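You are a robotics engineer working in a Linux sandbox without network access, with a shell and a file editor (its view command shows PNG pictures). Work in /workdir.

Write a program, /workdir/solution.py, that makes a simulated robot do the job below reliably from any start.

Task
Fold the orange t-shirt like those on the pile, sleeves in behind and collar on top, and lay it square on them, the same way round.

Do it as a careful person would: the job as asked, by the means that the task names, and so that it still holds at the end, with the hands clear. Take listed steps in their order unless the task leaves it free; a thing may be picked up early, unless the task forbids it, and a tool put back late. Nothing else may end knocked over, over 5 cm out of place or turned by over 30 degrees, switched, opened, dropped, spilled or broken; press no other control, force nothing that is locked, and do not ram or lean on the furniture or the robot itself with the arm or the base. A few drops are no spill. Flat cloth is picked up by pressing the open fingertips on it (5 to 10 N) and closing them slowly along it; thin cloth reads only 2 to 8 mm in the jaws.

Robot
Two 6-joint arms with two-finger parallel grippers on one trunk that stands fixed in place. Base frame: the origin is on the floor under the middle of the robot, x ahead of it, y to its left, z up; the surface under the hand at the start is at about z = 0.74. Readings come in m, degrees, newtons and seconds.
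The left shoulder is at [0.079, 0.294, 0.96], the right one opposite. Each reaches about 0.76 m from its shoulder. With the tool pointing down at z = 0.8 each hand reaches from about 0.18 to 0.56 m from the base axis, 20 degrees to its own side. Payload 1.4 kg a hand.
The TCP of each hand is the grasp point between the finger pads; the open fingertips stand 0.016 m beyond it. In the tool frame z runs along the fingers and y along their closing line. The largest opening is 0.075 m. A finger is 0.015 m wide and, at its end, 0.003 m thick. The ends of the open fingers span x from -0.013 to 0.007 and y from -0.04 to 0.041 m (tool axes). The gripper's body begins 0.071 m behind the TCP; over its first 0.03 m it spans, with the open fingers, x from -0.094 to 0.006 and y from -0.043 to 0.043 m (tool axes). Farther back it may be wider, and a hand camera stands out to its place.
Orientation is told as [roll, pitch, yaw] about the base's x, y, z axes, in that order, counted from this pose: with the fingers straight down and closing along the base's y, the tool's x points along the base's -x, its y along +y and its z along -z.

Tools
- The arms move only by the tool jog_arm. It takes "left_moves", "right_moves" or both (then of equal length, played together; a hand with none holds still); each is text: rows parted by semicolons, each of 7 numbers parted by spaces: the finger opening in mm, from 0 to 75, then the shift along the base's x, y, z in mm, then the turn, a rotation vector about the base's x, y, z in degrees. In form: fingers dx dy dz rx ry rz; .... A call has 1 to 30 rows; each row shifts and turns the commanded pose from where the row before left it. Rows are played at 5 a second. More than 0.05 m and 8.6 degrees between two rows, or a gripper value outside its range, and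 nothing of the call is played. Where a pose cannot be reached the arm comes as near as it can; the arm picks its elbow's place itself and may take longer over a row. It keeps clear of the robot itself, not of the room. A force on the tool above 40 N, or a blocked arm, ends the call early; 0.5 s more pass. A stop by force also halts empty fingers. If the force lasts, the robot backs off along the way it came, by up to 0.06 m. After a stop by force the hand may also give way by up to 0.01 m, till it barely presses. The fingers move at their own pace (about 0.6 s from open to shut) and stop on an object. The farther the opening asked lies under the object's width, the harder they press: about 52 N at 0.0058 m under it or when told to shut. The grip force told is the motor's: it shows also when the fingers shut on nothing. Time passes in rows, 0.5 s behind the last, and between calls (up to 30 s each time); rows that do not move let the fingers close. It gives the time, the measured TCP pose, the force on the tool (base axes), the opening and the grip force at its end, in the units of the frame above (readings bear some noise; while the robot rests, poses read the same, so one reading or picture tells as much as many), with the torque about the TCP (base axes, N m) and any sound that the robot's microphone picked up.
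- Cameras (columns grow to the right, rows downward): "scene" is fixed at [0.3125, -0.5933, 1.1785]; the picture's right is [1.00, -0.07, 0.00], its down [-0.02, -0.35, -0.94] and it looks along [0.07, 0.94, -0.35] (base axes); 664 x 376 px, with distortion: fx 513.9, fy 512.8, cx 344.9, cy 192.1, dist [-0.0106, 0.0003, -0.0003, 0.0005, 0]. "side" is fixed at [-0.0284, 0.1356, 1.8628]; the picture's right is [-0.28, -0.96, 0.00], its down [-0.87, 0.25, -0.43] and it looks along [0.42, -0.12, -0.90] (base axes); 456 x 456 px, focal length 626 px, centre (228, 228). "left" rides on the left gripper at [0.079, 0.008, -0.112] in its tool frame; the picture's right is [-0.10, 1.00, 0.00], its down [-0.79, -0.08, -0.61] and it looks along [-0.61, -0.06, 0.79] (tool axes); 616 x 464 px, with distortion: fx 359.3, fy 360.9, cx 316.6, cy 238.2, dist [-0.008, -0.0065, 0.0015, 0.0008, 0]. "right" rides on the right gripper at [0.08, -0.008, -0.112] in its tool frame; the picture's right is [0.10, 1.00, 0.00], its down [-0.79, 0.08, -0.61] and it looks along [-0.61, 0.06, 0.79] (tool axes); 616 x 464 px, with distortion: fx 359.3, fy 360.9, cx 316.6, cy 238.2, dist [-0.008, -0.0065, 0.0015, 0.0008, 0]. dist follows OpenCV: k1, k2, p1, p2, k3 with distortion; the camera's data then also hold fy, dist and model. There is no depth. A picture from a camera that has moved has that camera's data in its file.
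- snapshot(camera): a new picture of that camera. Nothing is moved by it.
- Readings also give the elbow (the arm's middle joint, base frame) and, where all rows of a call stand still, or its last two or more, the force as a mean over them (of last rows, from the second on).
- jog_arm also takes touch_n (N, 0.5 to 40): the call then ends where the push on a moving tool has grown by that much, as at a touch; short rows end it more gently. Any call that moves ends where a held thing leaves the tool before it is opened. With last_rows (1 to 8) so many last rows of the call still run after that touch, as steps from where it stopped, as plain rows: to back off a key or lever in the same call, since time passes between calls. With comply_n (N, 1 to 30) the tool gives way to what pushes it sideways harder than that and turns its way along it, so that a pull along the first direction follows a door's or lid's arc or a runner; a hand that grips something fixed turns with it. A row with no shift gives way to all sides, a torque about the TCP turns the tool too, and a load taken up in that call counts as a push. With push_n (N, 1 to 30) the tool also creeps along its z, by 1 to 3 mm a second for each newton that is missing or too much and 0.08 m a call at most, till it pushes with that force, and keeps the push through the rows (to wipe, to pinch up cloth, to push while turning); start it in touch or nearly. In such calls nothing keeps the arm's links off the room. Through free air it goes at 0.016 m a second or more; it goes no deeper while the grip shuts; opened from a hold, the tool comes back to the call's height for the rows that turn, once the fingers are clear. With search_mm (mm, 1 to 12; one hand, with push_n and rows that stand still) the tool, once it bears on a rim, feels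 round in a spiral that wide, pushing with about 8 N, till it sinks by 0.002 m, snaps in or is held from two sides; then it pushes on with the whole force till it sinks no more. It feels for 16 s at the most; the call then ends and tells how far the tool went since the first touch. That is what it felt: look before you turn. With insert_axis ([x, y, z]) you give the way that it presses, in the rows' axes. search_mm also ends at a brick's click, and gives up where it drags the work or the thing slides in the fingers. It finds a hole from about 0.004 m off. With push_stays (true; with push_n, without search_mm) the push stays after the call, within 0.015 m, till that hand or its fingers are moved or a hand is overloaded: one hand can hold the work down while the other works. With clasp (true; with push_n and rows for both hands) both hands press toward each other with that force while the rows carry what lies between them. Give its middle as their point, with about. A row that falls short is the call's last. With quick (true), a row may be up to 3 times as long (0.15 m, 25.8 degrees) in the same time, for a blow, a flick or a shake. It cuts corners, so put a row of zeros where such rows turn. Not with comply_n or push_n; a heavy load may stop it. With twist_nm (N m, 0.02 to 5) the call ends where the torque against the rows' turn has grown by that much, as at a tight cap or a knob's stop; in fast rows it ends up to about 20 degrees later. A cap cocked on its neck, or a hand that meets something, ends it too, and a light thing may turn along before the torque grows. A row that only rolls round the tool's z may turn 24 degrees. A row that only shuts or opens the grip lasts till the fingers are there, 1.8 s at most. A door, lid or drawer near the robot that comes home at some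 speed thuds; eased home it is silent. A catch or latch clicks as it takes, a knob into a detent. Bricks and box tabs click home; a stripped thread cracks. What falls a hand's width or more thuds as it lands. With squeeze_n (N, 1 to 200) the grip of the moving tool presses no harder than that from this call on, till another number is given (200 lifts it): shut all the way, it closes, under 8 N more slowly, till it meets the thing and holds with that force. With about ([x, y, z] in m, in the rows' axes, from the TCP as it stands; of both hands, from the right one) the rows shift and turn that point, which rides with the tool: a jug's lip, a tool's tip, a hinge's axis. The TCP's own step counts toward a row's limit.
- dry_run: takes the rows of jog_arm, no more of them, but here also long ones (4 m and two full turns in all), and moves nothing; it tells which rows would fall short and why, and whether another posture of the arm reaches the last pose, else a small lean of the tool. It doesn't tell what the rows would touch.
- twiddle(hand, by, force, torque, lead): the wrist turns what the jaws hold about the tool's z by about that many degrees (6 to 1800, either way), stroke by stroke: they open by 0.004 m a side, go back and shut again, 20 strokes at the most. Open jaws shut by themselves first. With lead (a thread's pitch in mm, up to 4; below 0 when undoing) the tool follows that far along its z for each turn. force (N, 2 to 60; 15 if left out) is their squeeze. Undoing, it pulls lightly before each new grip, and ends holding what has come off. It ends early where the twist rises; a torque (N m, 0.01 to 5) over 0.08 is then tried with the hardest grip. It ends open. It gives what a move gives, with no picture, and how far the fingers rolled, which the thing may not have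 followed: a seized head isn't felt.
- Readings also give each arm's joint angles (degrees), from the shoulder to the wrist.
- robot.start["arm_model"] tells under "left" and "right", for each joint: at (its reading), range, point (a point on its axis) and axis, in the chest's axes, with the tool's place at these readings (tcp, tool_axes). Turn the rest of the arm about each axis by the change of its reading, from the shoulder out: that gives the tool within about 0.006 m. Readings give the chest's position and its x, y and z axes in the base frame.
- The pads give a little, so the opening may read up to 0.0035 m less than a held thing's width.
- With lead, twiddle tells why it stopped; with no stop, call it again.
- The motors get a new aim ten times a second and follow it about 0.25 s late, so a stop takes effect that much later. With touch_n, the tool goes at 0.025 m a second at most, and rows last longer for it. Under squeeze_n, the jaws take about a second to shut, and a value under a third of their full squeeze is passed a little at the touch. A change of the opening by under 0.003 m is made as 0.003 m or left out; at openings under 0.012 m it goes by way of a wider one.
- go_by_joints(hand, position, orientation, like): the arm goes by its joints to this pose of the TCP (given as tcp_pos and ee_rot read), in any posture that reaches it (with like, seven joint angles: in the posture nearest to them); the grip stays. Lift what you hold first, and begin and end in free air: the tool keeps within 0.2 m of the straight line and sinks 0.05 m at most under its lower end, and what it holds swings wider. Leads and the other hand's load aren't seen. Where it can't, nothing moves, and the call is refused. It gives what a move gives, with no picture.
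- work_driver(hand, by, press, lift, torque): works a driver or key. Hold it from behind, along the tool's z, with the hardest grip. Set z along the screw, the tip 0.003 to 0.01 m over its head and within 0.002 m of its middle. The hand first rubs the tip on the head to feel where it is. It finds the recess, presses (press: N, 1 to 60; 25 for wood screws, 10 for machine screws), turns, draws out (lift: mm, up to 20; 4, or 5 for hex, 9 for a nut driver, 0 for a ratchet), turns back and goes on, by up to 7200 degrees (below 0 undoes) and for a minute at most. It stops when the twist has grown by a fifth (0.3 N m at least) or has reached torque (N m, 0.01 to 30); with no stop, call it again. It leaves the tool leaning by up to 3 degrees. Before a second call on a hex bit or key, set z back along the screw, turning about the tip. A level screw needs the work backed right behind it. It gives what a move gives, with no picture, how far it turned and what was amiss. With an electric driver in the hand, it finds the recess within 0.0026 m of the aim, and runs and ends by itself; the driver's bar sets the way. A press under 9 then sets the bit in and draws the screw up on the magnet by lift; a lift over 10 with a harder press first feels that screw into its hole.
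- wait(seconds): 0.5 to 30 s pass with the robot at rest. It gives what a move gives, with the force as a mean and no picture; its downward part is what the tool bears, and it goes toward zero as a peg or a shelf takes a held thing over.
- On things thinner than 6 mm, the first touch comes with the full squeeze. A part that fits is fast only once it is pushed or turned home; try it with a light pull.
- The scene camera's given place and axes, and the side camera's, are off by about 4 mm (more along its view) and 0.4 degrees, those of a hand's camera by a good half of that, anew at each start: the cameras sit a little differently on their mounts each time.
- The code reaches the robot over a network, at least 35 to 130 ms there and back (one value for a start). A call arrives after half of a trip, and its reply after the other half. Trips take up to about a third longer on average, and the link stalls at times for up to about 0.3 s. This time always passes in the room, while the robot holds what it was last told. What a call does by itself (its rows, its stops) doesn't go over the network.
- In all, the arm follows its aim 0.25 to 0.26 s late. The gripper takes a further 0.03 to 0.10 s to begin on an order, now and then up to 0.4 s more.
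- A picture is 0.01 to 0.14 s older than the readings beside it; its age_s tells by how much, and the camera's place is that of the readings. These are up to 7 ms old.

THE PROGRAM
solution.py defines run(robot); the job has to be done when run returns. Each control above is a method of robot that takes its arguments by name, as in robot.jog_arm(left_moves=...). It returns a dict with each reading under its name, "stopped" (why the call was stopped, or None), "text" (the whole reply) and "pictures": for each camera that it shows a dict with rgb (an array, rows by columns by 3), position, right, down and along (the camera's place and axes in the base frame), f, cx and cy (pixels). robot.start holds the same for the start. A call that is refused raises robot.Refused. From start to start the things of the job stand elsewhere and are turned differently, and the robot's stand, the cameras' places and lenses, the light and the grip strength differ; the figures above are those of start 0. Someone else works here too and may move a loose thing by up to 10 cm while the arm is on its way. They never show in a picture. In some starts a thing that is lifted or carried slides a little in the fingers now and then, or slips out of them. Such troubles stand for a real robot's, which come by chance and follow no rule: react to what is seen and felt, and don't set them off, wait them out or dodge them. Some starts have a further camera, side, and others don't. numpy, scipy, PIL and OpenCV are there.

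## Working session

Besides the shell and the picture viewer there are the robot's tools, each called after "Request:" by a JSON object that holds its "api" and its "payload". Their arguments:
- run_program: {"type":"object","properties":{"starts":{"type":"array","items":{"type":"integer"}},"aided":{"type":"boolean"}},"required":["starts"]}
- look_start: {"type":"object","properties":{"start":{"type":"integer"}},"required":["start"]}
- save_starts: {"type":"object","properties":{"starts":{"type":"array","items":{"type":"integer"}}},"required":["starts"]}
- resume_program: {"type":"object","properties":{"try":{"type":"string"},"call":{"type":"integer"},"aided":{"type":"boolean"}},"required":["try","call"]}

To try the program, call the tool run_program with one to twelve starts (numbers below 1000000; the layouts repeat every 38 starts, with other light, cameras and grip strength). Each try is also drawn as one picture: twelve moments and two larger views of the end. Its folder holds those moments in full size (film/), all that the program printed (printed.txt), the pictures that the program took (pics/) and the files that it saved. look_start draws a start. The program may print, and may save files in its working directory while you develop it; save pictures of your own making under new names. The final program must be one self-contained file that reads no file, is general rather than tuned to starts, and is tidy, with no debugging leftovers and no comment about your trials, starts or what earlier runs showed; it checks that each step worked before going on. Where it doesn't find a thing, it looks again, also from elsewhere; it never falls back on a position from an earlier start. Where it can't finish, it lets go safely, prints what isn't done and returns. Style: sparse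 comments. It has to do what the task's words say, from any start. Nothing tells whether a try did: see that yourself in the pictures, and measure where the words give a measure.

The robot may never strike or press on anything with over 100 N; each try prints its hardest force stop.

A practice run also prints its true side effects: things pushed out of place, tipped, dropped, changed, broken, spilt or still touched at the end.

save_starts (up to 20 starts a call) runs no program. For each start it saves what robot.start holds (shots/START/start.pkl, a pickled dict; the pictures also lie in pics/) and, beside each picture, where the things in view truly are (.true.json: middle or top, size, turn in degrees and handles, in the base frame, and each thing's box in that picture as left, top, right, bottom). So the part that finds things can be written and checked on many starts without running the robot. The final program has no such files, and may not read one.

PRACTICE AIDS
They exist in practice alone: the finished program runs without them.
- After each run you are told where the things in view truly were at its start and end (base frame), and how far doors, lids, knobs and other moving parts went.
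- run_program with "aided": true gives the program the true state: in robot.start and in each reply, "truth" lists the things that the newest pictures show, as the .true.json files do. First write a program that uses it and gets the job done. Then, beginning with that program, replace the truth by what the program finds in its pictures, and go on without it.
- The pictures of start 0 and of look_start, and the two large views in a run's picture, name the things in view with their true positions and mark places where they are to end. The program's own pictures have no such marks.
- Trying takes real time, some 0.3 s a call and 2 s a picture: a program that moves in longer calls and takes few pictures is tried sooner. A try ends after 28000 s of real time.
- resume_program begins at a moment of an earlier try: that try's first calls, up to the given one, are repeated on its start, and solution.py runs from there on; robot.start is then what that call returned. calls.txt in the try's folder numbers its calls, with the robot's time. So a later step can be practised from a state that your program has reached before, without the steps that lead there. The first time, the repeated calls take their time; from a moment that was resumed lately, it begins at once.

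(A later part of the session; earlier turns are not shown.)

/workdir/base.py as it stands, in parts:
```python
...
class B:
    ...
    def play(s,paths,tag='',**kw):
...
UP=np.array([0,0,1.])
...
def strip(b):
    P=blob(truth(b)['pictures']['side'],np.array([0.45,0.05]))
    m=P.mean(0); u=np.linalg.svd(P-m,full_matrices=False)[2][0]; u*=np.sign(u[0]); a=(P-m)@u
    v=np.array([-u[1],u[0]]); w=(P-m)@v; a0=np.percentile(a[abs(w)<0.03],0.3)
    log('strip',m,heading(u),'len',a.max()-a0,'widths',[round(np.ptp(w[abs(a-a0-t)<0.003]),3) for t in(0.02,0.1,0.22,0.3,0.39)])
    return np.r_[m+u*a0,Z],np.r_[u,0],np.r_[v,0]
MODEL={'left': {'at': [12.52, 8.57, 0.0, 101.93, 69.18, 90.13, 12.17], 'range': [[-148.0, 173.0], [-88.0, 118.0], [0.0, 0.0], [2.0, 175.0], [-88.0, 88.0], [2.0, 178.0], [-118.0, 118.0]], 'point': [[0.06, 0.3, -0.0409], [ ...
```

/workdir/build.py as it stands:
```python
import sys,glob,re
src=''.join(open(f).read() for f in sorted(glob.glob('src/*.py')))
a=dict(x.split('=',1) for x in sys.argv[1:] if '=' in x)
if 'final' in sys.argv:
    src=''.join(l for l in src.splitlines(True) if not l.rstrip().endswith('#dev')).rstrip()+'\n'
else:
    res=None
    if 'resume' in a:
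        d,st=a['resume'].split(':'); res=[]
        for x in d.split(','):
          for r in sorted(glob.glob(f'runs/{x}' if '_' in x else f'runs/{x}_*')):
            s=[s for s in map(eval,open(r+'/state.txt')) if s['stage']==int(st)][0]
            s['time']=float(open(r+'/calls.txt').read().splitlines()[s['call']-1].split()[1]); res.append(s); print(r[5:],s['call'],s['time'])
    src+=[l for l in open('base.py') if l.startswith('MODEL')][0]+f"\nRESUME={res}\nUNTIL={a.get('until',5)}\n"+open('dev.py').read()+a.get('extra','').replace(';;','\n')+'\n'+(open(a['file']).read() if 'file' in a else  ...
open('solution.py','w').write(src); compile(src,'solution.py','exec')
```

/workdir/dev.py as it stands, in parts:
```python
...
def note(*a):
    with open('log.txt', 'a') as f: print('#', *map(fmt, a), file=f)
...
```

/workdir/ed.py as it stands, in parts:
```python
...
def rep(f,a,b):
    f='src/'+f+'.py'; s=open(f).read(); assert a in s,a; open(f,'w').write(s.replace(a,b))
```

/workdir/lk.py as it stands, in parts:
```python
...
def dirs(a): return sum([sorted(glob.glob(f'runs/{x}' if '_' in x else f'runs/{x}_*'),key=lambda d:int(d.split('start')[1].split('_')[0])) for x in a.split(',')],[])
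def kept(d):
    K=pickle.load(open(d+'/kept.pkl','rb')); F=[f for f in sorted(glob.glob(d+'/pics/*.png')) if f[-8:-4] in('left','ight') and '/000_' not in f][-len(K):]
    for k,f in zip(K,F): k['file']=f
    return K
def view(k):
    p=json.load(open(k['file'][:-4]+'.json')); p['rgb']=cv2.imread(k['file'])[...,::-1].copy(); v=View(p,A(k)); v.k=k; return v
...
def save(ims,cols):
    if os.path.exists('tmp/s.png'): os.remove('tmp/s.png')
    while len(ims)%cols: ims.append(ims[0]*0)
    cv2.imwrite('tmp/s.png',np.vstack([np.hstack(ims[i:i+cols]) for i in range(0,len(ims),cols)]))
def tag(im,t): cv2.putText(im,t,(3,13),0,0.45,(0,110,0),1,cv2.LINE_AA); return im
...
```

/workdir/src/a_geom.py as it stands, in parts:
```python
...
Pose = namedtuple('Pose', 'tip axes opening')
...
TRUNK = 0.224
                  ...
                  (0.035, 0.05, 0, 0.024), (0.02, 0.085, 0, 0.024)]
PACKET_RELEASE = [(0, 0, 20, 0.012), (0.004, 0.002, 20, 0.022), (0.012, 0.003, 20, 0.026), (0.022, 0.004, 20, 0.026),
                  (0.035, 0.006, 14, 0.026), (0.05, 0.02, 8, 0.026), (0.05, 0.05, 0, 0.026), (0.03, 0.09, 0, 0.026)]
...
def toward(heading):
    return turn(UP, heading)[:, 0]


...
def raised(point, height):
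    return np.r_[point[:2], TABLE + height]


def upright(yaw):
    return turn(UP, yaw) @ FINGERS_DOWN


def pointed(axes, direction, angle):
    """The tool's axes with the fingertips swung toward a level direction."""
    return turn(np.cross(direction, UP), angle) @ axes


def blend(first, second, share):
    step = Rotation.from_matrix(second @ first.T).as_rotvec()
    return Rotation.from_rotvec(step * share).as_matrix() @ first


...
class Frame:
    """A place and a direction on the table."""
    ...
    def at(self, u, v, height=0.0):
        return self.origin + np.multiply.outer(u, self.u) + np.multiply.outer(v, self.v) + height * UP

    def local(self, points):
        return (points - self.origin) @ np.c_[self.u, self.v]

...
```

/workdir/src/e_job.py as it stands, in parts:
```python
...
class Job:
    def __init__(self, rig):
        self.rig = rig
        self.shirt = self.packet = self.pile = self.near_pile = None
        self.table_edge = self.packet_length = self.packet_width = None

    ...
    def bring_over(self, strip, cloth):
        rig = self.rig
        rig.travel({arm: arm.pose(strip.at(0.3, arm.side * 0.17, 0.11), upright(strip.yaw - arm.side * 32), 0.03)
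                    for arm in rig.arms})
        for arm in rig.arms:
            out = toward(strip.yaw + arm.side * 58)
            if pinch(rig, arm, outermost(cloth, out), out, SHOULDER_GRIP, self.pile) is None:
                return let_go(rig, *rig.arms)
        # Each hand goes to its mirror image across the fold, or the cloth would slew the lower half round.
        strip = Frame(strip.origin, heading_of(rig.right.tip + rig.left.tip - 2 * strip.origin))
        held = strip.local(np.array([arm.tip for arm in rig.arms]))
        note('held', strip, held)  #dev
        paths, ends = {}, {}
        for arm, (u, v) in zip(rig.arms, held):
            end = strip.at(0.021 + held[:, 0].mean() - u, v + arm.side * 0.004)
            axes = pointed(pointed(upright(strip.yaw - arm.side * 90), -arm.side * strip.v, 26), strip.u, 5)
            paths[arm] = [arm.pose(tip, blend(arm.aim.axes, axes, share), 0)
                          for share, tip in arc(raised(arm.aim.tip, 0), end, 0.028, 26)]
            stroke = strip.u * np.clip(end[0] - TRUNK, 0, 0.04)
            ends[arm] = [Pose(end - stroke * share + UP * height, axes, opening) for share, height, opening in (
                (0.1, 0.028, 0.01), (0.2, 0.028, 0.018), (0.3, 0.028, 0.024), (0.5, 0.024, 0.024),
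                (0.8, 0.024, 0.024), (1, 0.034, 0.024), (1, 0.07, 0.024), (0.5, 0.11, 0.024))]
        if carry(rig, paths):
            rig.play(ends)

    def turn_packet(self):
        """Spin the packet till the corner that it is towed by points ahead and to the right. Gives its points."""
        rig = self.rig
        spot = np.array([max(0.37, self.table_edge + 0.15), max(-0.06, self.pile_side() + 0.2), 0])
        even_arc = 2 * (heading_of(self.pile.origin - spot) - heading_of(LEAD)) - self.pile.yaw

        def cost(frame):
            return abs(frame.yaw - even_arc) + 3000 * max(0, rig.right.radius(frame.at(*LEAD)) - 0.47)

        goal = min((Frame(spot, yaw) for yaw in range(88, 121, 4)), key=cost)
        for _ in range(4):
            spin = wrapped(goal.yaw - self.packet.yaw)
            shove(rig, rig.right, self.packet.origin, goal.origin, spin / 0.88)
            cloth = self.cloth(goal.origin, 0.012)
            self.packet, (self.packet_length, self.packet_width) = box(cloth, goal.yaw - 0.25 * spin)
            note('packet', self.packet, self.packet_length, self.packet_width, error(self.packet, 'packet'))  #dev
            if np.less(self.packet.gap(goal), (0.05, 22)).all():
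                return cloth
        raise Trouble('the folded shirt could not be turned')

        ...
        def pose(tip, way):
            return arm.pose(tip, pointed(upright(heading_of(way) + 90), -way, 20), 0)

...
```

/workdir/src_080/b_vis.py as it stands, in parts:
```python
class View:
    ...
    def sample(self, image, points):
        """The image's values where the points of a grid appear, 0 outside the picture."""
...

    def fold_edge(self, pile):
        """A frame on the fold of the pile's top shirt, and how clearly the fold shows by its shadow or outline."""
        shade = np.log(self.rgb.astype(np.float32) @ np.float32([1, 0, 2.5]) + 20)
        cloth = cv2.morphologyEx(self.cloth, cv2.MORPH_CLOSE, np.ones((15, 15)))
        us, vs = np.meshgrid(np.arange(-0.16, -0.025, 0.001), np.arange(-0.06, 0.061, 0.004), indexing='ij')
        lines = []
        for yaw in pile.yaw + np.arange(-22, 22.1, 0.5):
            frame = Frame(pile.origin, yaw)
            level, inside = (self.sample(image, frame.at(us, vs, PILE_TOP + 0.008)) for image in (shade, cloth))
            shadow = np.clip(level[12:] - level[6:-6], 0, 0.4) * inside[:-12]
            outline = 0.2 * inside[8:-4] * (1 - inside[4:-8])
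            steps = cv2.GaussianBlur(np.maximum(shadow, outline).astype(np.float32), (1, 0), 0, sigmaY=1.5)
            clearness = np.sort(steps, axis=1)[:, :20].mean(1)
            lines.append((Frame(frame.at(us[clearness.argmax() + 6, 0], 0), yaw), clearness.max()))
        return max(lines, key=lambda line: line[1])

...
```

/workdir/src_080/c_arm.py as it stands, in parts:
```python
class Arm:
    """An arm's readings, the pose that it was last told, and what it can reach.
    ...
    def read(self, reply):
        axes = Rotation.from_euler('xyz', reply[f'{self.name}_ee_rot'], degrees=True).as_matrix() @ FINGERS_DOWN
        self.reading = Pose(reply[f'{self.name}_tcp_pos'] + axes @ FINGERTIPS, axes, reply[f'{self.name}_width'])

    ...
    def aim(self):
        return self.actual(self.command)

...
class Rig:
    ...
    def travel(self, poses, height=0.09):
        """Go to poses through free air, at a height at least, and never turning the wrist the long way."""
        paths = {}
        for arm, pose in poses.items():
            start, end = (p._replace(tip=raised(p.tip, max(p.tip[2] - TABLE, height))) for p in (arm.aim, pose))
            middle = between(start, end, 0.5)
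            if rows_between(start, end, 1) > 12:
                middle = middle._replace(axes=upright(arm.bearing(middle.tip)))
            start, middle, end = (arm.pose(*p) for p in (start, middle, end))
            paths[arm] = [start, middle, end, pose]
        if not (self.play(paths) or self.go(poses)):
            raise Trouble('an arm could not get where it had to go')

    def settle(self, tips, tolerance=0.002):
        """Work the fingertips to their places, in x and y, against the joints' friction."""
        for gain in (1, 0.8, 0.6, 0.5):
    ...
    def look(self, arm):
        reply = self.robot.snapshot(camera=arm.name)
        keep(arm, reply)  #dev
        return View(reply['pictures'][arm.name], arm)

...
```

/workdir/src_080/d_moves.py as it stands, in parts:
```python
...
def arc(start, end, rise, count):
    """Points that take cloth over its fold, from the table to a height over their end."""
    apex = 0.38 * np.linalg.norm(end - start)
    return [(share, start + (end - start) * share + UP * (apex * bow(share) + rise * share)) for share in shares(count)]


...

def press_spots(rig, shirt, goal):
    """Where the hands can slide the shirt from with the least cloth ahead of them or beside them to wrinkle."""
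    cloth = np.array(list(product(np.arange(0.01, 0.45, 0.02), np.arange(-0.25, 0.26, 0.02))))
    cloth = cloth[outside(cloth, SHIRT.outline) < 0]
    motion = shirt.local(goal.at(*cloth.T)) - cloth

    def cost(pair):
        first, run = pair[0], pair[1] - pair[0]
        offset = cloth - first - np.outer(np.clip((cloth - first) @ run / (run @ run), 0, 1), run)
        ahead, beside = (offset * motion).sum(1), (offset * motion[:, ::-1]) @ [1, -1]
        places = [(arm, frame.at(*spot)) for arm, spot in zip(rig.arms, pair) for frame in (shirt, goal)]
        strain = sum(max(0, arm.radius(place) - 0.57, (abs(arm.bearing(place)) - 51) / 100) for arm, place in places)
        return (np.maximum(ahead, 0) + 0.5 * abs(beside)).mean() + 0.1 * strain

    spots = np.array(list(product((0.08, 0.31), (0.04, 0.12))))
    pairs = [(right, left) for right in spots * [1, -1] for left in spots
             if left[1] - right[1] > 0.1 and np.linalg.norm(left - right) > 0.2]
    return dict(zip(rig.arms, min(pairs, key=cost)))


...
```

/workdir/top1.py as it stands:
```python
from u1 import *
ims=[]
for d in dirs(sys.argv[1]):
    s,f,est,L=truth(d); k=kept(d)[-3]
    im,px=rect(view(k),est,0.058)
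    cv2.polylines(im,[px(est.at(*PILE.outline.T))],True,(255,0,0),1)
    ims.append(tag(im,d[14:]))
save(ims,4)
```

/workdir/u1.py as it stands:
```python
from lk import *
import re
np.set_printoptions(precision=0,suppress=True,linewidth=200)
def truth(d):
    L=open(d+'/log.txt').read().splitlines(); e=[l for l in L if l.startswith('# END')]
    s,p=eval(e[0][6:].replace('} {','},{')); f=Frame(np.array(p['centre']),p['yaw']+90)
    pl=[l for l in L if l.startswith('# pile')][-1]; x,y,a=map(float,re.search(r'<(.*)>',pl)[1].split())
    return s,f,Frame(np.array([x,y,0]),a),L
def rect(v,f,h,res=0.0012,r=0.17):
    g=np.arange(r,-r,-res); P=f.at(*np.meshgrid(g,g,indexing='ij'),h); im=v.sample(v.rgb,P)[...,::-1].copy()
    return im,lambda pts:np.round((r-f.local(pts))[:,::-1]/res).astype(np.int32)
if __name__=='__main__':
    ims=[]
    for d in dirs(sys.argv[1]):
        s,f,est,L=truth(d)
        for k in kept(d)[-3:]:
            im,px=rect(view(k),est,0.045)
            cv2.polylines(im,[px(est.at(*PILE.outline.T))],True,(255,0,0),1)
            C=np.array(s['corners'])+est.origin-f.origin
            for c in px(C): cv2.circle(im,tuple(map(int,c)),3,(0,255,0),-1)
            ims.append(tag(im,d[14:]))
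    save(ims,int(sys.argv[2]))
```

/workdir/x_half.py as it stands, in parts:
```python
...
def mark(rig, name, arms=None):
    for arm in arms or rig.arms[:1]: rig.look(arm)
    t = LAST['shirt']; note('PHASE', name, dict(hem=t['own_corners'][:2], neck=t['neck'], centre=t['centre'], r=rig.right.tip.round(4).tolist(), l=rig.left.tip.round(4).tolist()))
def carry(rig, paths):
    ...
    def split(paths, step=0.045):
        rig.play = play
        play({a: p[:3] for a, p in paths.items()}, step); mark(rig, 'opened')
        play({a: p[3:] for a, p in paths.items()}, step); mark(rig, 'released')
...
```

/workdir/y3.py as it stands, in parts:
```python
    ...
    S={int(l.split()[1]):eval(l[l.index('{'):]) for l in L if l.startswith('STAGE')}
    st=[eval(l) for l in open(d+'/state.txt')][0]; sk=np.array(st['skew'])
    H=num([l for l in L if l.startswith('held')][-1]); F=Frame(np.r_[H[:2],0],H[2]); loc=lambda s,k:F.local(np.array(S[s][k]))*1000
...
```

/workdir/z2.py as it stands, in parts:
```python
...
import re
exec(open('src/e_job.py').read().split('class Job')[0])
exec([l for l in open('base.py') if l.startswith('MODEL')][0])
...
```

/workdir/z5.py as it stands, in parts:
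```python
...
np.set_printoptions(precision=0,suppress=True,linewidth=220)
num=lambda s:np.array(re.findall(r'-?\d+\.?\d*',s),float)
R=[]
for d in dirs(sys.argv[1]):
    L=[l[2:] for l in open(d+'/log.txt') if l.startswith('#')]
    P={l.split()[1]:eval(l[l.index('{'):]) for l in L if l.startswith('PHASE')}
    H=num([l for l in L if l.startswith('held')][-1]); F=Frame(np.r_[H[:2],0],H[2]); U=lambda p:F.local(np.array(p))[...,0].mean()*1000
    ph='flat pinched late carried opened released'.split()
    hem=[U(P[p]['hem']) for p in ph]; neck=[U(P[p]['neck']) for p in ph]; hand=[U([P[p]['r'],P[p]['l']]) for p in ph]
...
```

```bash
cd /workdir; cat > z6.py <<'E'
from lk import *
import re
np.set_printoptions(precision=0,suppress=True,linewidth=220)
num=lambda s:np.array(re.findall(r'-?\d+\.?\d*',s),float)
R=[];N=[]
for d in dirs(sys.argv[1]):
    A_=open(d+'/log.txt').read().splitlines(); L=[l[2:] for l in A_ if l.startswith('#')]; K=kept(d)
    S={int(l.split()[1]):eval(l[l.index('{'):]) for l in L if l.startswith('STAGE')}
    if 3 not in S: continue
    st=[eval(l) for l in open(d+'/state.txt')][0]; sk=np.array(st['skew'])
    H=num([l for l in L if l.startswith('held')][-1]); F=Frame(np.r_[H[:2],0],H[2]); U=lambda p:F.local(np.array(p))[...,0].mean()*1000
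    c=[num(l[l.index('['):]) for l in A_ if ' carry ' in l][-2:]
    end=np.mean([U(x[:3]+x[3:6]/1000) for x in c]); w=np.mean([x[-1] for x in c])*1e4; z=np.mean([x[2]*1000+x[5]-740 for x in c])
    held=H[3:7].reshape(2,2)*1000; strips=[num(l) for l in L if l.startswith('strip')]
    n3,h3=U(S[3]['neck']),U(S[3]['own_corners'][:2])
    if n3>5: continue
    ref=0.026 if d[5:8]<'070' else 0.021
    R.append(np.r_[h3-n3+(ref-0.021)*1000,n3-(ref-0.021)*1000,h3,end-(ref-0.021)*1000,z,w,held[:,0].mean(),abs(np.diff(held[:,0])),np.diff(held[:,1]),strips[-2][3:5]*1000,strips[-1][3:5]*1000,F.origin[0]*1000,(F.origin[0]-st['job']['table_edge'])*1000,sk[:,0].mean(),sk[0,1]-sk[1,1],len(strips)]); N.append(d)
R=np.array(R); names='over neck hem end z w held dheld sep L W L2 W2 x edge skp skr n'.split()
C=np.corrcoef(R.T)
for j,n in enumerate(names): print(n.ljust(6),'%6.1f %5.1f'%(R[:,j].mean(),R[:,j].std()),C[j,:3]*100)
for i in np.argsort(-R[:,0])[:8]: print(N[i][5:].ljust(16),R[i])
for i in np.argsort(R[:,0])[:5]: print(N[i][5:].ljust(16),R[i])
E
python3 z6.py 055,056,058,074,080,081
```

```text
over     25.1   9.3 [100. -57.  64.]
neck    -15.8   7.3 [-57. 100.  26.]
hem       9.2   7.9 [ 64.  26. 100.]
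end      24.3   1.4 [ 10. -18.  -5.]
z        34.7   0.9 [ 19. -20.   4.]
w        30.9   4.4 [-14.  20.   2.]
held    416.6   5.4 [-14.  36.  18.]
dheld    15.9   9.8 [ 2. -8. -6.]
sep     121.9   6.6 [-14.   7. -10.]
L       428.4   4.1 [-11.  40.  25.]
W       169.2   6.7 [11. 17. 29.]
L2      213.4   5.1 [ 55. -39.  28.]
W2      190.4   7.7 [13. 21. 35.]
x       238.0  14.9 [ 19. -36. -12.]
edge     25.3  24.9 [ 6. -2.  5.]
skp      -0.3   1.7 [-13. -17. -31.]
skr      -1.7   2.3 [-4. 13.  8.]
n         2.2   0.4 [ 22. -22.   6.]
080_start17101   [ 55. -34.  21.  25.  36.  28. 415.   0. 116. 421. 166. 223. 190. 253.  22.  -1.  -2.   3.]
055_start4587    [ 44. -31.  12.  24.  36.  30. 412.  31. 112. 427. 166. 215. 182. 233.  70.  -3.  -4.   2.]
074_start4568    [ 43. -37.   7.  24.  34.  26. 410.  29. 118. 423. 170. 218. 190. 236.  58.   1.  -2.   2.]
056_start4597    [ 42. -29.  13.  26.  35.  36. 417.  26. 124. 426. 170. 215. 193. 273.   5.   2.  -3.   3.]
080_start17109   [ 41. -24.  17.  26.  36.  36. 410.  28. 122. 436. 175. 220. 195. 240.  17.  -2.   1.   2.]
058_start7625    [ 38. -19.  19.  25.  36.  26. 412.  20. 136. 426. 177. 214. 196. 233.  56.   1.   3.   2.]
056_start4587    [ 38. -18.  20.  24.  34.  28. 410.  23. 130. 427. 175. 213. 189. 230.  67.  -3.  -4.   2.]
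055_start4597    [ 36. -26.  10.  27.  34.  23. 410.  19. 116. 425. 170. 227. 189. 281.  12.   2.  -3.   3.]
074_start13311   [  9. -14.  -6.  25.  34.  30. 422.   2. 116. 431. 160. 208. 184. 230.   4.   1.  -3.   2.]
056_start4581    [  9.  -6.   3.  25.  34.  31. 411.  20. 124. 426. 162. 210. 177. 228.  51.  -2.   1.   2.]
081_start13311   [ 10. -15.  -5.  23.  34.  30. 408.  11. 122. 424. 169. 213. 187. 229.   3.   1.  -4.   2.]
058_start7626    [ 10. -19.  -9.  24.  33.  26. 406.  21. 128. 424. 168. 208. 189. 229.   4.  -0.  -5.   2.]
056_start4562    [ 13. -10.   2.  24.  36.  34. 419.   2. 122. 431. 170. 202. 192. 232.   3.   1.  -1.   2.]
```

```bash
cd /workdir; cat > z7.py <<'E'
from lk import *
ims=[]
for d in dirs('081_start17101,081_start13311,081_start17113'):
    K=kept(d)[-9:]
    for k in (K[1],K[2],K[3],K[4],K[6]):
        ims.append(tag(cv2.resize(np.ascontiguousarray(cv2.imread(k['file'])[::-1,::-1][90:]),(370,225)),d[14:]+' %d %s'%(k['n'],k['name'])))
save(ims,5)
E
python3 z7.py
```

```text
(no output)
```

View /workdir/tmp/s.png

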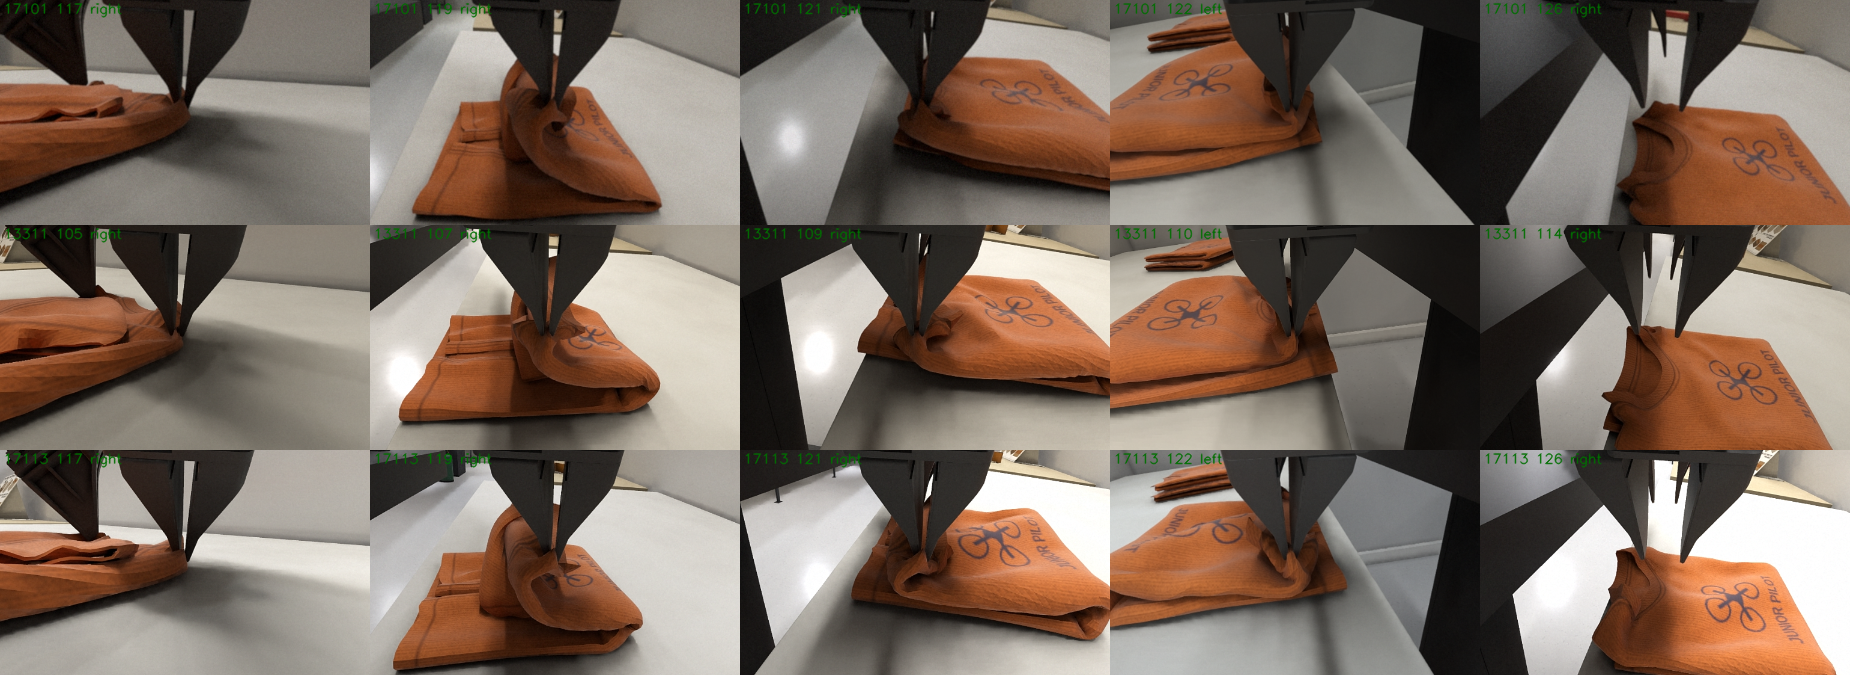

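```bash
cd /workdir; cat > z8.py <<'E'
from lk import *
import re
np.set_printoptions(precision=0,suppress=True,linewidth=220)
num=lambda s:np.array(re.findall(r'-?\d+\.?\d*',s),float)
def hem(v,F):
    us,vs=np.meshgrid(np.arange(-0.05,0.07,0.001),v.arm.side*np.arange(0.03,0.07,0.004),indexing='ij')
    return np.median(np.where(v.sample(v.label,F.at(us,vs,0.004))>0.5,us,0.07).min(0))*1000
R=[]
for d in dirs(sys.argv[1]):
    L=[l[2:] for l in open(d+'/log.txt') if l.startswith('#')]; K=kept(d)[-9:]
    P={l.split()[1]:eval(l[l.index('{'):]) for l in L if l.startswith('PHASE')}
    H=num([l for l in L if l.startswith('held')][-1]); F=Frame(np.r_[H[:2],0],H[2]); U=lambda p:F.local(np.array(p))[...,0].mean()*1000
    m=[hem(view(k),F) for k in K[2:5]]; T=lambda p,k:U(P[p][k])
    C=np.array(P['released']['centre'])
    R.append(np.r_[T('flat','hem'),m[0],T('late','hem'),m[1:],np.mean(m[1:]),T('carried','hem'),T('released','neck'),T('released','hem')-T('released','neck'),U(C)-T('released','neck')]); print(d[14:].ljust(6),R[-1])
R=np.array(R); print(R.mean(0),R.std(0)); print(np.corrcoef(R.T)[[5,8,9]]*100)
E
python3 z8.py 081
```

```text
4568   [ 13.   5.  23.  -9. -13. -11.   2. -20.  20. 109.]
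4571   [  6.   9.  20.   1.   8.   5.  12. -14.  26. 111.]
4581   [ 18.   2.  24. -15. -11. -13.   8. -15.  21. 106.]
4587   [ 13.  -4.  19. -13. -16. -14.   5. -12.  16. 107.]
4597   [ 17.  -4.  14. -16.  -7. -11.   1. -24.  24. 112.]
7626   [  9.  15.  22.  -7.   4.  -1.   8. -15.  22. 108.]
13311  [  8. -10.   3. -17. -11. -14.  -4. -15.  10. 107.]
17100  [ 13.   3.  28.  -4.  23.  10.  20. -12.  32. 116.]
17101  [ 12.  12.  23.  20.   8.  14.  22. -15.  35. 114.]
17109  [ 16.  -3.  23. -11.  -1.  -6.  15. -11.  26. 111.]
17113  [  4.  -1.   7. -12. -14. -13.  -1. -34.  32. 116.]
17124  [ 21.   0.  18.  -3.   1.  -1.  16.  -9.  23. 110.]
[ 13.   2.  19.  -7.  -2.  -5.   9. -16.  24. 111.] [ 5.  7.  7. 10. 11.  9.  8.  6.  7.  3.]
[[ -4.  66.  53.  88.  91. 100.  86.  37.  67.  53.]
 [-13.  49.  38.  64.  57.  67.  61. -27. 100.  87.]
 [-28.  14.   4.  44.  51.  53.  37. -41.  87. 100.]]
```

```bash
cd /workdir; python3 - <<'E'
from ed import *
s=open('src/e_job.py').read()
a=s.index("        paths, ends = {}, {}\n"); b=s.index("    def turn_packet")
s=s[:a]+'''        paths = {}
        for arm, (u, v) in zip(rig.arms, held):
            end = strip.at(0.036 + held[:, 0].mean() - u, v + arm.side * 0.004)
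            axes = pointed(pointed(upright(strip.yaw - arm.side * 90), -arm.side * strip.v, 26), strip.u, 5)
            paths[arm] = [arm.pose(tip, blend(arm.aim.axes, axes, share), 0)
                          for share, tip in arc(raised(arm.aim.tip, 0), end, 0.028, 26)]
        if carry(rig, paths):
            # The lower half slides along a little, so the last of the way goes by where the hem now is.
            hem = np.mean([rig.look(arm).hem(strip) for arm in rig.arms])
            note('hem', hem)  #dev
            rig.play({arm: lay_shoulder(arm, np.clip(0.012 - 0.8 * hem, 0, 0.028), -strip.u) for arm in rig.arms})

'''+s[b:]
open('src/e_job.py','w').write(s)
rep('d_moves',"def press_spots(",'''def lay_shoulder(arm, onward, way):
    """Poses that carry a held shoulder onward, let go of it and stroke it flat, keeping off the trunk."""
    end = raised(arm.aim.tip + onward * way, 0)
    stroke = way * np.clip(end[0] - TRUNK, 0, 0.032)
    return [Pose(end + stroke * share + UP * height, arm.aim.axes, opening)
            for share, height, opening in SHOULDER_RELEASE]


def press_spots(''')
rep('a_geom',"PACKET_RELEASE = [","""SHOULDER_RELEASE = [(0, 0.028, 0), (0, 0.028, 0), (0.1, 0.028, 0.01), (0.2, 0.028, 0.018), (0.3, 0.028, 0.024), (0.5, 0.024, 0.024),
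                    (0.8, 0.024, 0.024), (1, 0.034, 0.024), (1, 0.07, 0.024), (0.5, 0.11, 0.024)]
PACKET_RELEASE = [""")
rep('b_vis',"    def fold_edge(self, pile):",'''    def hem(self, strip):
        """The u at which a strip of cloth begins, on this hand's side of it."""
        us, vs = np.meshgrid(np.arange(-0.05, 0.07, 0.001), self.arm.side * np.arange(0.03, 0.07, 0.004), indexing='ij')
        return np.median(np.where(self.sample(self.label, strip.at(us, vs, 0.004)) > 0.5, us, 0.07).min(0))

    def fold_edge(self, pile):''')
E
git diff 2>/dev/null | head -0; diff src_080/e_job.py src/e_job.py; python3 - <<'E'
exec(open('/workdir/lk.py').read().split("if __name__")[0])
exec([l for l in open('base.py') if l.startswith('MODEL')][0])
arm=Arm('right',-1,{'arm_model':MODEL,'chest position':[0,0,0.96],'right_ee_rot':[0,0,0],'right_tcp_pos':np.array([.3,-.2,.9]),'right_width':0})
for x in (0.21,0.224,0.25,0.27):
  for y in (-0.03,-0.06,-0.09):
    ax=pointed(pointed(upright(90),toward(90),26),toward(0),5); p=arm.pose(np.array([x,y,0.768]),ax,0); print(x,y,np.round(p.tip,3),np.round(np.degrees(Rotation.from_matrix(p.axes@ax.T).magnitude()),1))
E
```

```text
190c190
<         paths, ends = {}, {}
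---
>         paths = {}
192c192
<             end = strip.at(0.021 + held[:, 0].mean() - u, v + arm.side * 0.004)
---
>             end = strip.at(0.036 + held[:, 0].mean() - u, v + arm.side * 0.004)
196,199d195
<             stroke = strip.u * np.clip(end[0] - TRUNK, 0, 0.04)
<             ends[arm] = [Pose(end - stroke * share + UP * height, axes, opening) for share, height, opening in (
<                 (0.1, 0.028, 0.01), (0.2, 0.028, 0.018), (0.3, 0.028, 0.024), (0.5, 0.024, 0.024),
<                 (0.8, 0.024, 0.024), (1, 0.034, 0.024), (1, 0.07, 0.024), (0.5, 0.11, 0.024))]
201c197,200
<             rig.play(ends)
---
>             # The lower half slides along a little, so the last of the way goes by where the hem now is.
>             hem = np.mean([rig.look(arm).hem(strip) for arm in rig.arms])
>             note('hem', hem)  #dev
>             rig.play({arm: lay_shoulder(arm, np.clip(0.012 - 0.8 * hem, 0, 0.028), -strip.u) for arm in rig.arms})
0.21 -0.03 [ 0.21  -0.03   0.768] 0.0
0.21 -0.06 [ 0.21  -0.06   0.768] 0.0
0.21 -0.09 [ 0.21  -0.09   0.768] 0.0
0.224 -0.03 [ 0.224 -0.03   0.768] 0.0
0.224 -0.06 [ 0.224 -0.06   0.768] 0.0
0.224 -0.09 [ 0.224 -0.09   0.768] 0.0
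0.25 -0.03 [ 0.25  -0.03   0.768] 0.0
0.25 -0.06 [ 0.25  -0.06   0.768] 0.0
0.25 -0.09 [ 0.25  -0.09   0.768] 0.0
0.27 -0.03 [ 0.27  -0.03   0.768] 0.0
0.27 -0.06 [ 0.27  -0.06   0.768] 0.0
0.27 -0.09 [ 0.27  -0.09   0.768] 0.0
```

```bash
cd /workdir; python3 build.py until=5
```

```text
(no output)
```

Request:
{"api": "run_program", "payload": {"starts": [17101,17109,4568,13311,4587,4597,7626,19006,19013,19015,19019,19032], "aided": true}}

```text
start 17101: the program ran to its end; ended at 272 s after 173 calls; force stops 0; side effects: none; picture: runs/082_start17101/film.png
truly, at the start (base frame, m): orange t-shirt middle [0.514, 0.113, 0.742], its own corners (two of the hem, then the upper outer ends) [[0.315, -0.091, 0.742], [0.257, 0.237, 0.742], [0.584, 0.382, 0.743], [0.671, -0.116, 0.743]], the middle of its top edge [0.714, 0.148, 0.742], 100% lying open; folded orange t-shirt middle [0.421, -0.3, 0.771], turned -105.0 degrees; folded orange t-shirt middle [0.431, -0.3, 0.75], turned -108.0 degrees
truly, at the end (base frame, m): orange t-shirt middle [0.415, -0.304, 0.793], its own corners (two of the hem, then the upper outer ends) [[0.522, -0.317, 0.791], [0.492, -0.349, 0.799], [0.422, -0.281, 0.79], [0.435, -0.348, 0.796]], the middle of its top edge [0.517, -0.333, 0.789], 27% lying open; folded orange t-shirt middle [0.423, -0.301, 0.771], turned -105.0 degrees; folded orange t-shirt middle [0.433, -0.301, 0.75], turned -107.0 degrees

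start 17109: the program ran to its end; ended at 262 s after 163 calls; force stops 0; side effects: none; picture: runs/082_start17109/film.png
truly, at the start (base frame, m): orange t-shirt middle [0.513, -0.02, 0.742], its own corners (two of the hem, then the upper outer ends) [[0.257, -0.146, 0.742], [0.312, 0.183, 0.742], [0.668, 0.21, 0.743], [0.584, -0.288, 0.743]], the middle of its top edge [0.713, -0.054, 0.742], 100% lying open; folded orange t-shirt middle [0.421, -0.48, 0.771], turned -71.0 degrees; folded orange t-shirt middle [0.429, -0.47, 0.75], turned -74.0 degrees
truly, at the end (base frame, m): orange t-shirt middle [0.413, -0.479, 0.793], its own corners (two of the hem, then the upper outer ends) [[0.5, -0.416, 0.791], [0.515, -0.464, 0.79], [0.421, -0.516, 0.791], [0.448, -0.486, 0.803]], the middle of its top edge [0.504, -0.433, 0.788], 29% lying open; folded orange t-shirt middle [0.422, -0.479, 0.771], turned -71.0 degrees; folded orange t-shirt middle [0.431, -0.469, 0.75], turned -74.0 degrees

start 4568: the program ran to its end; ended at 270 s after 163 calls; force stops 0; side effects: none; picture: runs/082_start4568/film.png
truly, at the start (base frame, m): orange t-shirt middle [0.487, 0.027, 0.742], its own corners (two of the hem, then the upper outer ends) [[0.33, -0.211, 0.742], [0.211, 0.1, 0.742], [0.503, 0.303, 0.743], [0.684, -0.168, 0.743]], the middle of its top edge [0.676, 0.1, 0.742], 100% lying open; folded orange t-shirt middle [0.48, -0.455, 0.771], turned -118.0 degrees; folded orange t-shirt middle [0.489, -0.451, 0.75], turned -121.0 degrees
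truly, at the end (base frame, m): orange t-shirt middle [0.48, -0.451, 0.793], its own corners (two of the hem, then the upper outer ends) [[0.584, -0.479, 0.791], [0.553, -0.513, 0.79], [0.495, -0.468, 0.787], [0.479, -0.464, 0.797]], the middle of its top edge [0.576, -0.502, 0.79], 29% lying open; folded orange t-shirt middle [0.482, -0.456, 0.771], turned -118.0 degrees; folded orange t-shirt middle [0.49, -0.453, 0.75], turned -121.0 degrees

start 13311: the program ran to its end; ended at 266 s after 161 calls; force stops 0; side effects: none; picture: runs/082_start13311/film.png
truly, at the start (base frame, m): orange t-shirt middle [0.531, 0.111, 0.742], its own corners (two of the hem, then the upper outer ends) [[0.354, -0.113, 0.742], [0.263, 0.207, 0.742], [0.572, 0.385, 0.743], [0.71, -0.101, 0.743]], the middle of its top edge [0.726, 0.166, 0.742], 100% lying open; folded orange t-shirt middle [0.474, -0.38, 0.771], turned -112.0 degrees; folded orange t-shirt middle [0.483, -0.376, 0.75], turned -115.0 degrees
truly, at the end (base frame, m): orange t-shirt middle [0.464, -0.383, 0.793], its own corners (two of the hem, then the upper outer ends) [[0.565, -0.404, 0.792], [0.549, -0.431, 0.791], [0.509, -0.343, 0.791], [0.475, -0.443, 0.795]], the middle of its top edge [0.562, -0.435, 0.791], 27% lying open; folded orange t-shirt middle [0.476, -0.381, 0.771], turned -112.0 degrees; folded orange t-shirt middle [0.485, -0.377, 0.75], turned -114.0 degrees

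start 4587: the program ran to its end; ended at 263 s after 163 calls; force stops 0; side effects: none; picture: runs/082_start4587/film.png
truly, at the start (base frame, m): orange t-shirt middle [0.435, -0.018, 0.742], its own corners (two of the hem, then the upper outer ends) [[0.243, -0.228, 0.742], [0.174, 0.097, 0.742], [0.495, 0.253, 0.743], [0.599, -0.241, 0.743]], the middle of its top edge [0.633, 0.024, 0.742], 100% lying open; folded orange t-shirt middle [0.297, -0.485, 0.771], turned -86.0 degrees; folded orange t-shirt middle [0.309, -0.479, 0.75], turned -89.0 degrees
truly, at the end (base frame, m): orange t-shirt middle [0.289, -0.485, 0.794], its own corners (two of the hem, then the upper outer ends) [[0.391, -0.458, 0.792], [0.378, -0.492, 0.792], [0.305, -0.449, 0.79], [0.295, -0.509, 0.794]], the middle of its top edge [0.399, -0.479, 0.788], 28% lying open; folded orange t-shirt middle [0.297, -0.485, 0.771], turned -86.0 degrees

start 4597: the program ran to its end; ended at 285 s after 171 calls; force stops 0; side effects: none; picture: runs/082_start4597/film.png
truly, at the start (base frame, m): orange t-shirt middle [0.55, 0.126, 0.742], its own corners (two of the hem, then the upper outer ends) [[0.345, -0.072, 0.742], [0.297, 0.257, 0.742], [0.627, 0.392, 0.743], [0.7, -0.107, 0.743]], the middle of its top edge [0.751, 0.155, 0.742], 100% lying open; folded orange t-shirt middle [0.452, -0.298, 0.771], turned -99.0 degrees; folded orange t-shirt middle [0.462, -0.302, 0.75], turned -101.0 degrees
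truly, at the end (base frame, m): orange t-shirt middle [0.444, -0.3, 0.794], its own corners (two of the hem, then the upper outer ends) [[0.536, -0.299, 0.791], [0.527, -0.334, 0.791], [0.471, -0.263, 0.79], [0.445, -0.315, 0.791]], the middle of its top edge [0.554, -0.313, 0.783], 28% lying open; folded orange t-shirt middle [0.454, -0.299, 0.771], turned -98.0 degrees; folded orange t-shirt middle [0.463, -0.302, 0.75], turned -101.0 degrees

start 7626: the program ran to its end; ended at 268 s after 165 calls; force stops 0; side effects: none; picture: runs/082_start7626/film.png
truly, at the start (base frame, m): orange t-shirt middle [0.504, -0.06, 0.742], its own corners (two of the hem, then the upper outer ends) [[0.282, -0.238, 0.742], [0.264, 0.094, 0.742], [0.605, 0.199, 0.743], [0.632, -0.305, 0.743]], the middle of its top edge [0.707, -0.049, 0.742], 100% lying open; folded orange t-shirt middle [0.381, -0.429, 0.771], turned -83.0 degrees; folded orange t-shirt middle [0.393, -0.419, 0.75], turned -85.0 degrees
truly, at the end (base frame, m): orange t-shirt middle [0.376, -0.428, 0.794], its own corners (two of the hem, then the upper outer ends) [[0.475, -0.382, 0.79], [0.476, -0.438, 0.79], [0.374, -0.49, 0.79], [0.378, -0.448, 0.801]], the middle of its top edge [0.484, -0.423, 0.789], 27% lying open; folded orange t-shirt middle [0.384, -0.428, 0.771], turned -83.0 degrees; folded orange t-shirt middle [0.395, -0.419, 0.75], turned -86.0 degrees

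start 19006: the program ran to its end; ended at 274 s after 162 calls; force stops 0; side effects: none; picture: runs/082_start19006/film.png
truly, at the start (base frame, m): orange t-shirt middle [0.546, -0.097, 0.742], its own corners (two of the hem, then the upper outer ends) [[0.371, -0.323, 0.742], [0.277, -0.003, 0.742], [0.584, 0.177, 0.743], [0.728, -0.307, 0.743]], the middle of its top edge [0.74, -0.04, 0.742], 100% lying open; folded orange t-shirt middle [0.511, -0.57, 0.771], turned -114.0 degrees; folded orange t-shirt middle [0.52, -0.565, 0.75], turned -116.0 degrees
truly, at the end (base frame, m): orange t-shirt middle [0.503, -0.566, 0.793], its own corners (two of the hem, then the upper outer ends) [[0.611, -0.585, 0.792], [0.587, -0.619, 0.79], [0.535, -0.552, 0.786], [0.52, -0.604, 0.795]], the middle of its top edge [0.595, -0.613, 0.79], 28% lying open; folded orange t-shirt middle [0.512, -0.571, 0.771], turned -114.0 degrees; folded orange t-shirt middle [0.521, -0.566, 0.75], turned -117.0 degrees

start 19013: the program ran to its end; ended at 271 s after 177 calls; force stops 0; side effects: none; picture: runs/082_start19013/film.png
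truly, at the start (base frame, m): orange t-shirt middle [0.474, 0.11, 0.742], its own corners (two of the hem, then the upper outer ends) [[0.248, -0.063, 0.742], [0.237, 0.269, 0.742], [0.581, 0.366, 0.743], [0.597, -0.138, 0.743]], the middle of its top edge [0.677, 0.117, 0.742], 100% lying open; folded orange t-shirt middle [0.47, -0.344, 0.771], turned -79.0 degrees; folded orange t-shirt middle [0.481, -0.332, 0.75], turned -82.0 degrees
truly, at the end (base frame, m): orange t-shirt middle [0.456, -0.346, 0.793], its own corners (two of the hem, then the upper outer ends) [[0.559, -0.327, 0.795], [0.552, -0.352, 0.798], [0.452, -0.309, 0.79], [0.5, -0.378, 0.794]], the middle of its top edge [0.554, -0.319, 0.794], 26% lying open; folded orange t-shirt middle [0.472, -0.345, 0.771], turned -79.0 degrees; folded orange t-shirt middle [0.482, -0.332, 0.75], turned -82.0 degrees

start 19015: the program ran to its end; ended at 258 s after 165 calls; force stops 0; side effects: none; picture: runs/082_start19015/film.png
truly, at the start (base frame, m): orange t-shirt middle [0.436, 0.065, 0.742], its own corners (two of the hem, then the upper outer ends) [[0.224, -0.126, 0.742], [0.188, 0.206, 0.742], [0.523, 0.328, 0.743], [0.577, -0.174, 0.743]], the middle of its top edge [0.638, 0.086, 0.742], 100% lying open; folded orange t-shirt middle [0.377, -0.415, 0.771], turned -111.0 degrees; folded orange t-shirt middle [0.387, -0.412, 0.75], turned -114.0 degrees
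truly, at the end (base frame, m): orange t-shirt middle [0.37, -0.41, 0.794], its own corners (two of the hem, then the upper outer ends) [[0.481, -0.438, 0.792], [0.467, -0.468, 0.795], [0.397, -0.37, 0.79], [0.375, -0.456, 0.795]], the middle of its top edge [0.459, -0.449, 0.788], 27% lying open; folded orange t-shirt middle [0.379, -0.417, 0.771], turned -111.0 degrees; folded orange t-shirt middle [0.388, -0.413, 0.75], turned -114.0 degrees

start 19019: the program ran to its end; ended at 259 s after 168 calls; force stops 0; side effects: none; picture: runs/082_start19019/film.png
truly, at the start (base frame, m): orange t-shirt middle [0.477, 0.116, 0.742], its own corners (two of the hem, then the upper outer ends) [[0.288, -0.099, 0.742], [0.214, 0.226, 0.742], [0.532, 0.387, 0.743], [0.645, -0.105, 0.743]], the middle of its top edge [0.675, 0.161, 0.742], 100% lying open; folded orange t-shirt middle [0.398, -0.341, 0.771], turned -87.0 degrees; folded orange t-shirt middle [0.409, -0.335, 0.75], turned -89.0 degrees
truly, at the end (base frame, m): orange t-shirt middle [0.39, -0.344, 0.793], its own corners (two of the hem, then the upper outer ends) [[0.488, -0.327, 0.791], [0.483, -0.355, 0.791], [0.4, -0.322, 0.79], [0.425, -0.391, 0.794]], the middle of its top edge [0.498, -0.343, 0.79], 26% lying open; folded orange t-shirt middle [0.4, -0.341, 0.771], turned -87.0 degrees; folded orange t-shirt middle [0.411, -0.335, 0.75], turned -90.0 degrees

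start 19032: the program ran to its end; ended at 259 s after 163 calls; force stops 0; side effects: none; picture: runs/082_start19032/film.png
truly, at the start (base frame, m): orange t-shirt middle [0.448, -0.113, 0.742], its own corners (two of the hem, then the upper outer ends) [[0.197, -0.248, 0.742], [0.24, 0.082, 0.742], [0.594, 0.123, 0.743], [0.529, -0.378, 0.743]], the middle of its top edge [0.649, -0.139, 0.742], 100% lying open; folded orange t-shirt middle [0.429, -0.522, 0.771], turned -64.0 degrees; folded orange t-shirt middle [0.436, -0.517, 0.75], turned -66.0 degrees
truly, at the end (base frame, m): orange t-shirt middle [0.422, -0.526, 0.793], its own corners (two of the hem, then the upper outer ends) [[0.515, -0.458, 0.797], [0.516, -0.479, 0.792], [0.413, -0.515, 0.787], [0.429, -0.549, 0.794]], the middle of its top edge [0.515, -0.488, 0.794], 29% lying open; folded orange t-shirt middle [0.43, -0.523, 0.771], turned -64.0 degrees; folded orange t-shirt middle [0.436, -0.517, 0.75], turned -67.0 degrees
```

```bash
cd /workdir; cp final_072.py solution.py; python3 z3.py 082; for d in runs/082*; do echo ${d#runs/082_start} $(grep -E "^# (hem|print|AIM|MISS|SLIP)" $d/log.txt | cut -c3-60 | uniq | head -6); done; python3 top1.py 082
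```

```text
082:4568   [22. 19. 14.  9.] hem [16. 13.] neck [428.  -9.] held [406. 426.] L [208. 213.]
082:4587   [24. 21. 14. 14.] hem [11.  9.] neck [422. -14.] held [385. 422.] L [216. 218.]
082:4597   [22. 22. 19. 22.] hem [8. 5.] neck [418. -17.] held [399. 430.] L [220. 212.]
082:7626   [13. 10.  7.  7.] hem [19.  3.] neck [431. -10.] held [416. 425.] L [200. 214.]
082:13311  [20. 16. 14. 12.] hem [5. 7.] neck [426. -13.] held [416. 433.] L [215. 213.]
082:17101  [10. 11.  9. 10.] hem [ 1. 19.] neck [413.   9.] held [413. 415.] L [214. 210.]
082:17109  [14.  9.  2. -0.] hem [15.  7.] neck [428.  -7.] held [399. 421.] L [211. 218.]
082:19006  [15. 13.  4.  1.] hem [16. 20.] neck [429.   5.] held [420. 422.] L [208. 209.]
082:19013  [1. 1. 3. 2.] hem [ 1. -2.] neck [412.  -3.] held [415. 423.] L [211. 212.]
082:19015  [ -7.  -8. -15. -15.] hem [ 12. -27.] neck [424. -20.] held [403. 422.] L [204. 218.]
082:19019  [21. 21. 14. 12.] hem [15. 15.] neck [425.  -6.] held [411. 414.] L [213. 219.]
082:19032  [-5. -8. -5. -9.] hem [ 10. -23.] neck [425. -19.] held [398. 430.] L [201. 219.]
[ 13.  11.   7.   5.  11.   4. 423.  -9. 407. 424. 210. 215.] [10. 10.  9. 10.  6. 14.  6.  9. 10.  5.  6.  3.]
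[[100.  98.  91.  87.  26.  80.  21.  17.  -6.  -1.  62. -20.]
 [ 87.  92.  98. 100. -11.  72. -20.  17.  -2.   3.  74. -33.]]
13311 hem 0.002 print 0.239 [0.028 0.007] -2.500 0.176 print 0.128 [-0.015 -0.008] 0.000 0.180
17101 hem 0.006 print 0.330 [0.033 0.006] -1.000 0.185 print 0.194 [-0.007 -0.007] -3.000 0.186
17109 AIM [[left 1 0.005]] hem -0.006 print 0.373 [0.023 -0.007] -0.500 0.195 print 0.152 [-0.009 0.006] 6.500 0.192
19006 hem 0.006 print 0.369 [0.035 -0.009] -9.500 0.199 print 0.137 [-0.015 -0.001] -2.500 0.191
19013 hem -0.008 print 0.340 [0.031 0.001] -7.000 0.182 print 0.134 [-0.012 0.001] 0.000 0.177
19015 hem -0.017 print 0.314 [0.017 -0.006] -7.500 0.187 print 0.130 [-0.017 -0.000] -2.000 0.184
19019 hem 0.003 print 0.348 [0.021 0.005] -4.000 0.183 print 0.134 [-0.015 -0.000] 0.500 0.175
19032 hem -0.018 print 0.356 [0.032 -0.018] -6.500 0.200 print 0.215 [-0.008 -0.005] 2.500 0.195
4568 AIM [[left 5 0.007]] hem 0.003 print 0.304 [0.032 -0.002] -4.500 0.192 print 0.203 [-0.002 -0.000] -3.500 0.195
4587 AIM [[left 3 0.003]] hem 0.001 print 0.357 [0.031 -0.010] -7.000 0.199 print 0.237 [-0.007 0.001] -1.000 0.198
4597 hem -0.003 print 0.349 [0.024 0.020] 2.000 0.200 print 0.330 [-0.004 -0.004] -0.500 0.206
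7626 hem 0.001 print 0.361 [0.031 -0.004] -1.500 0.192 print 0.284 [-0.004 0.002] -1.000 0.191
```

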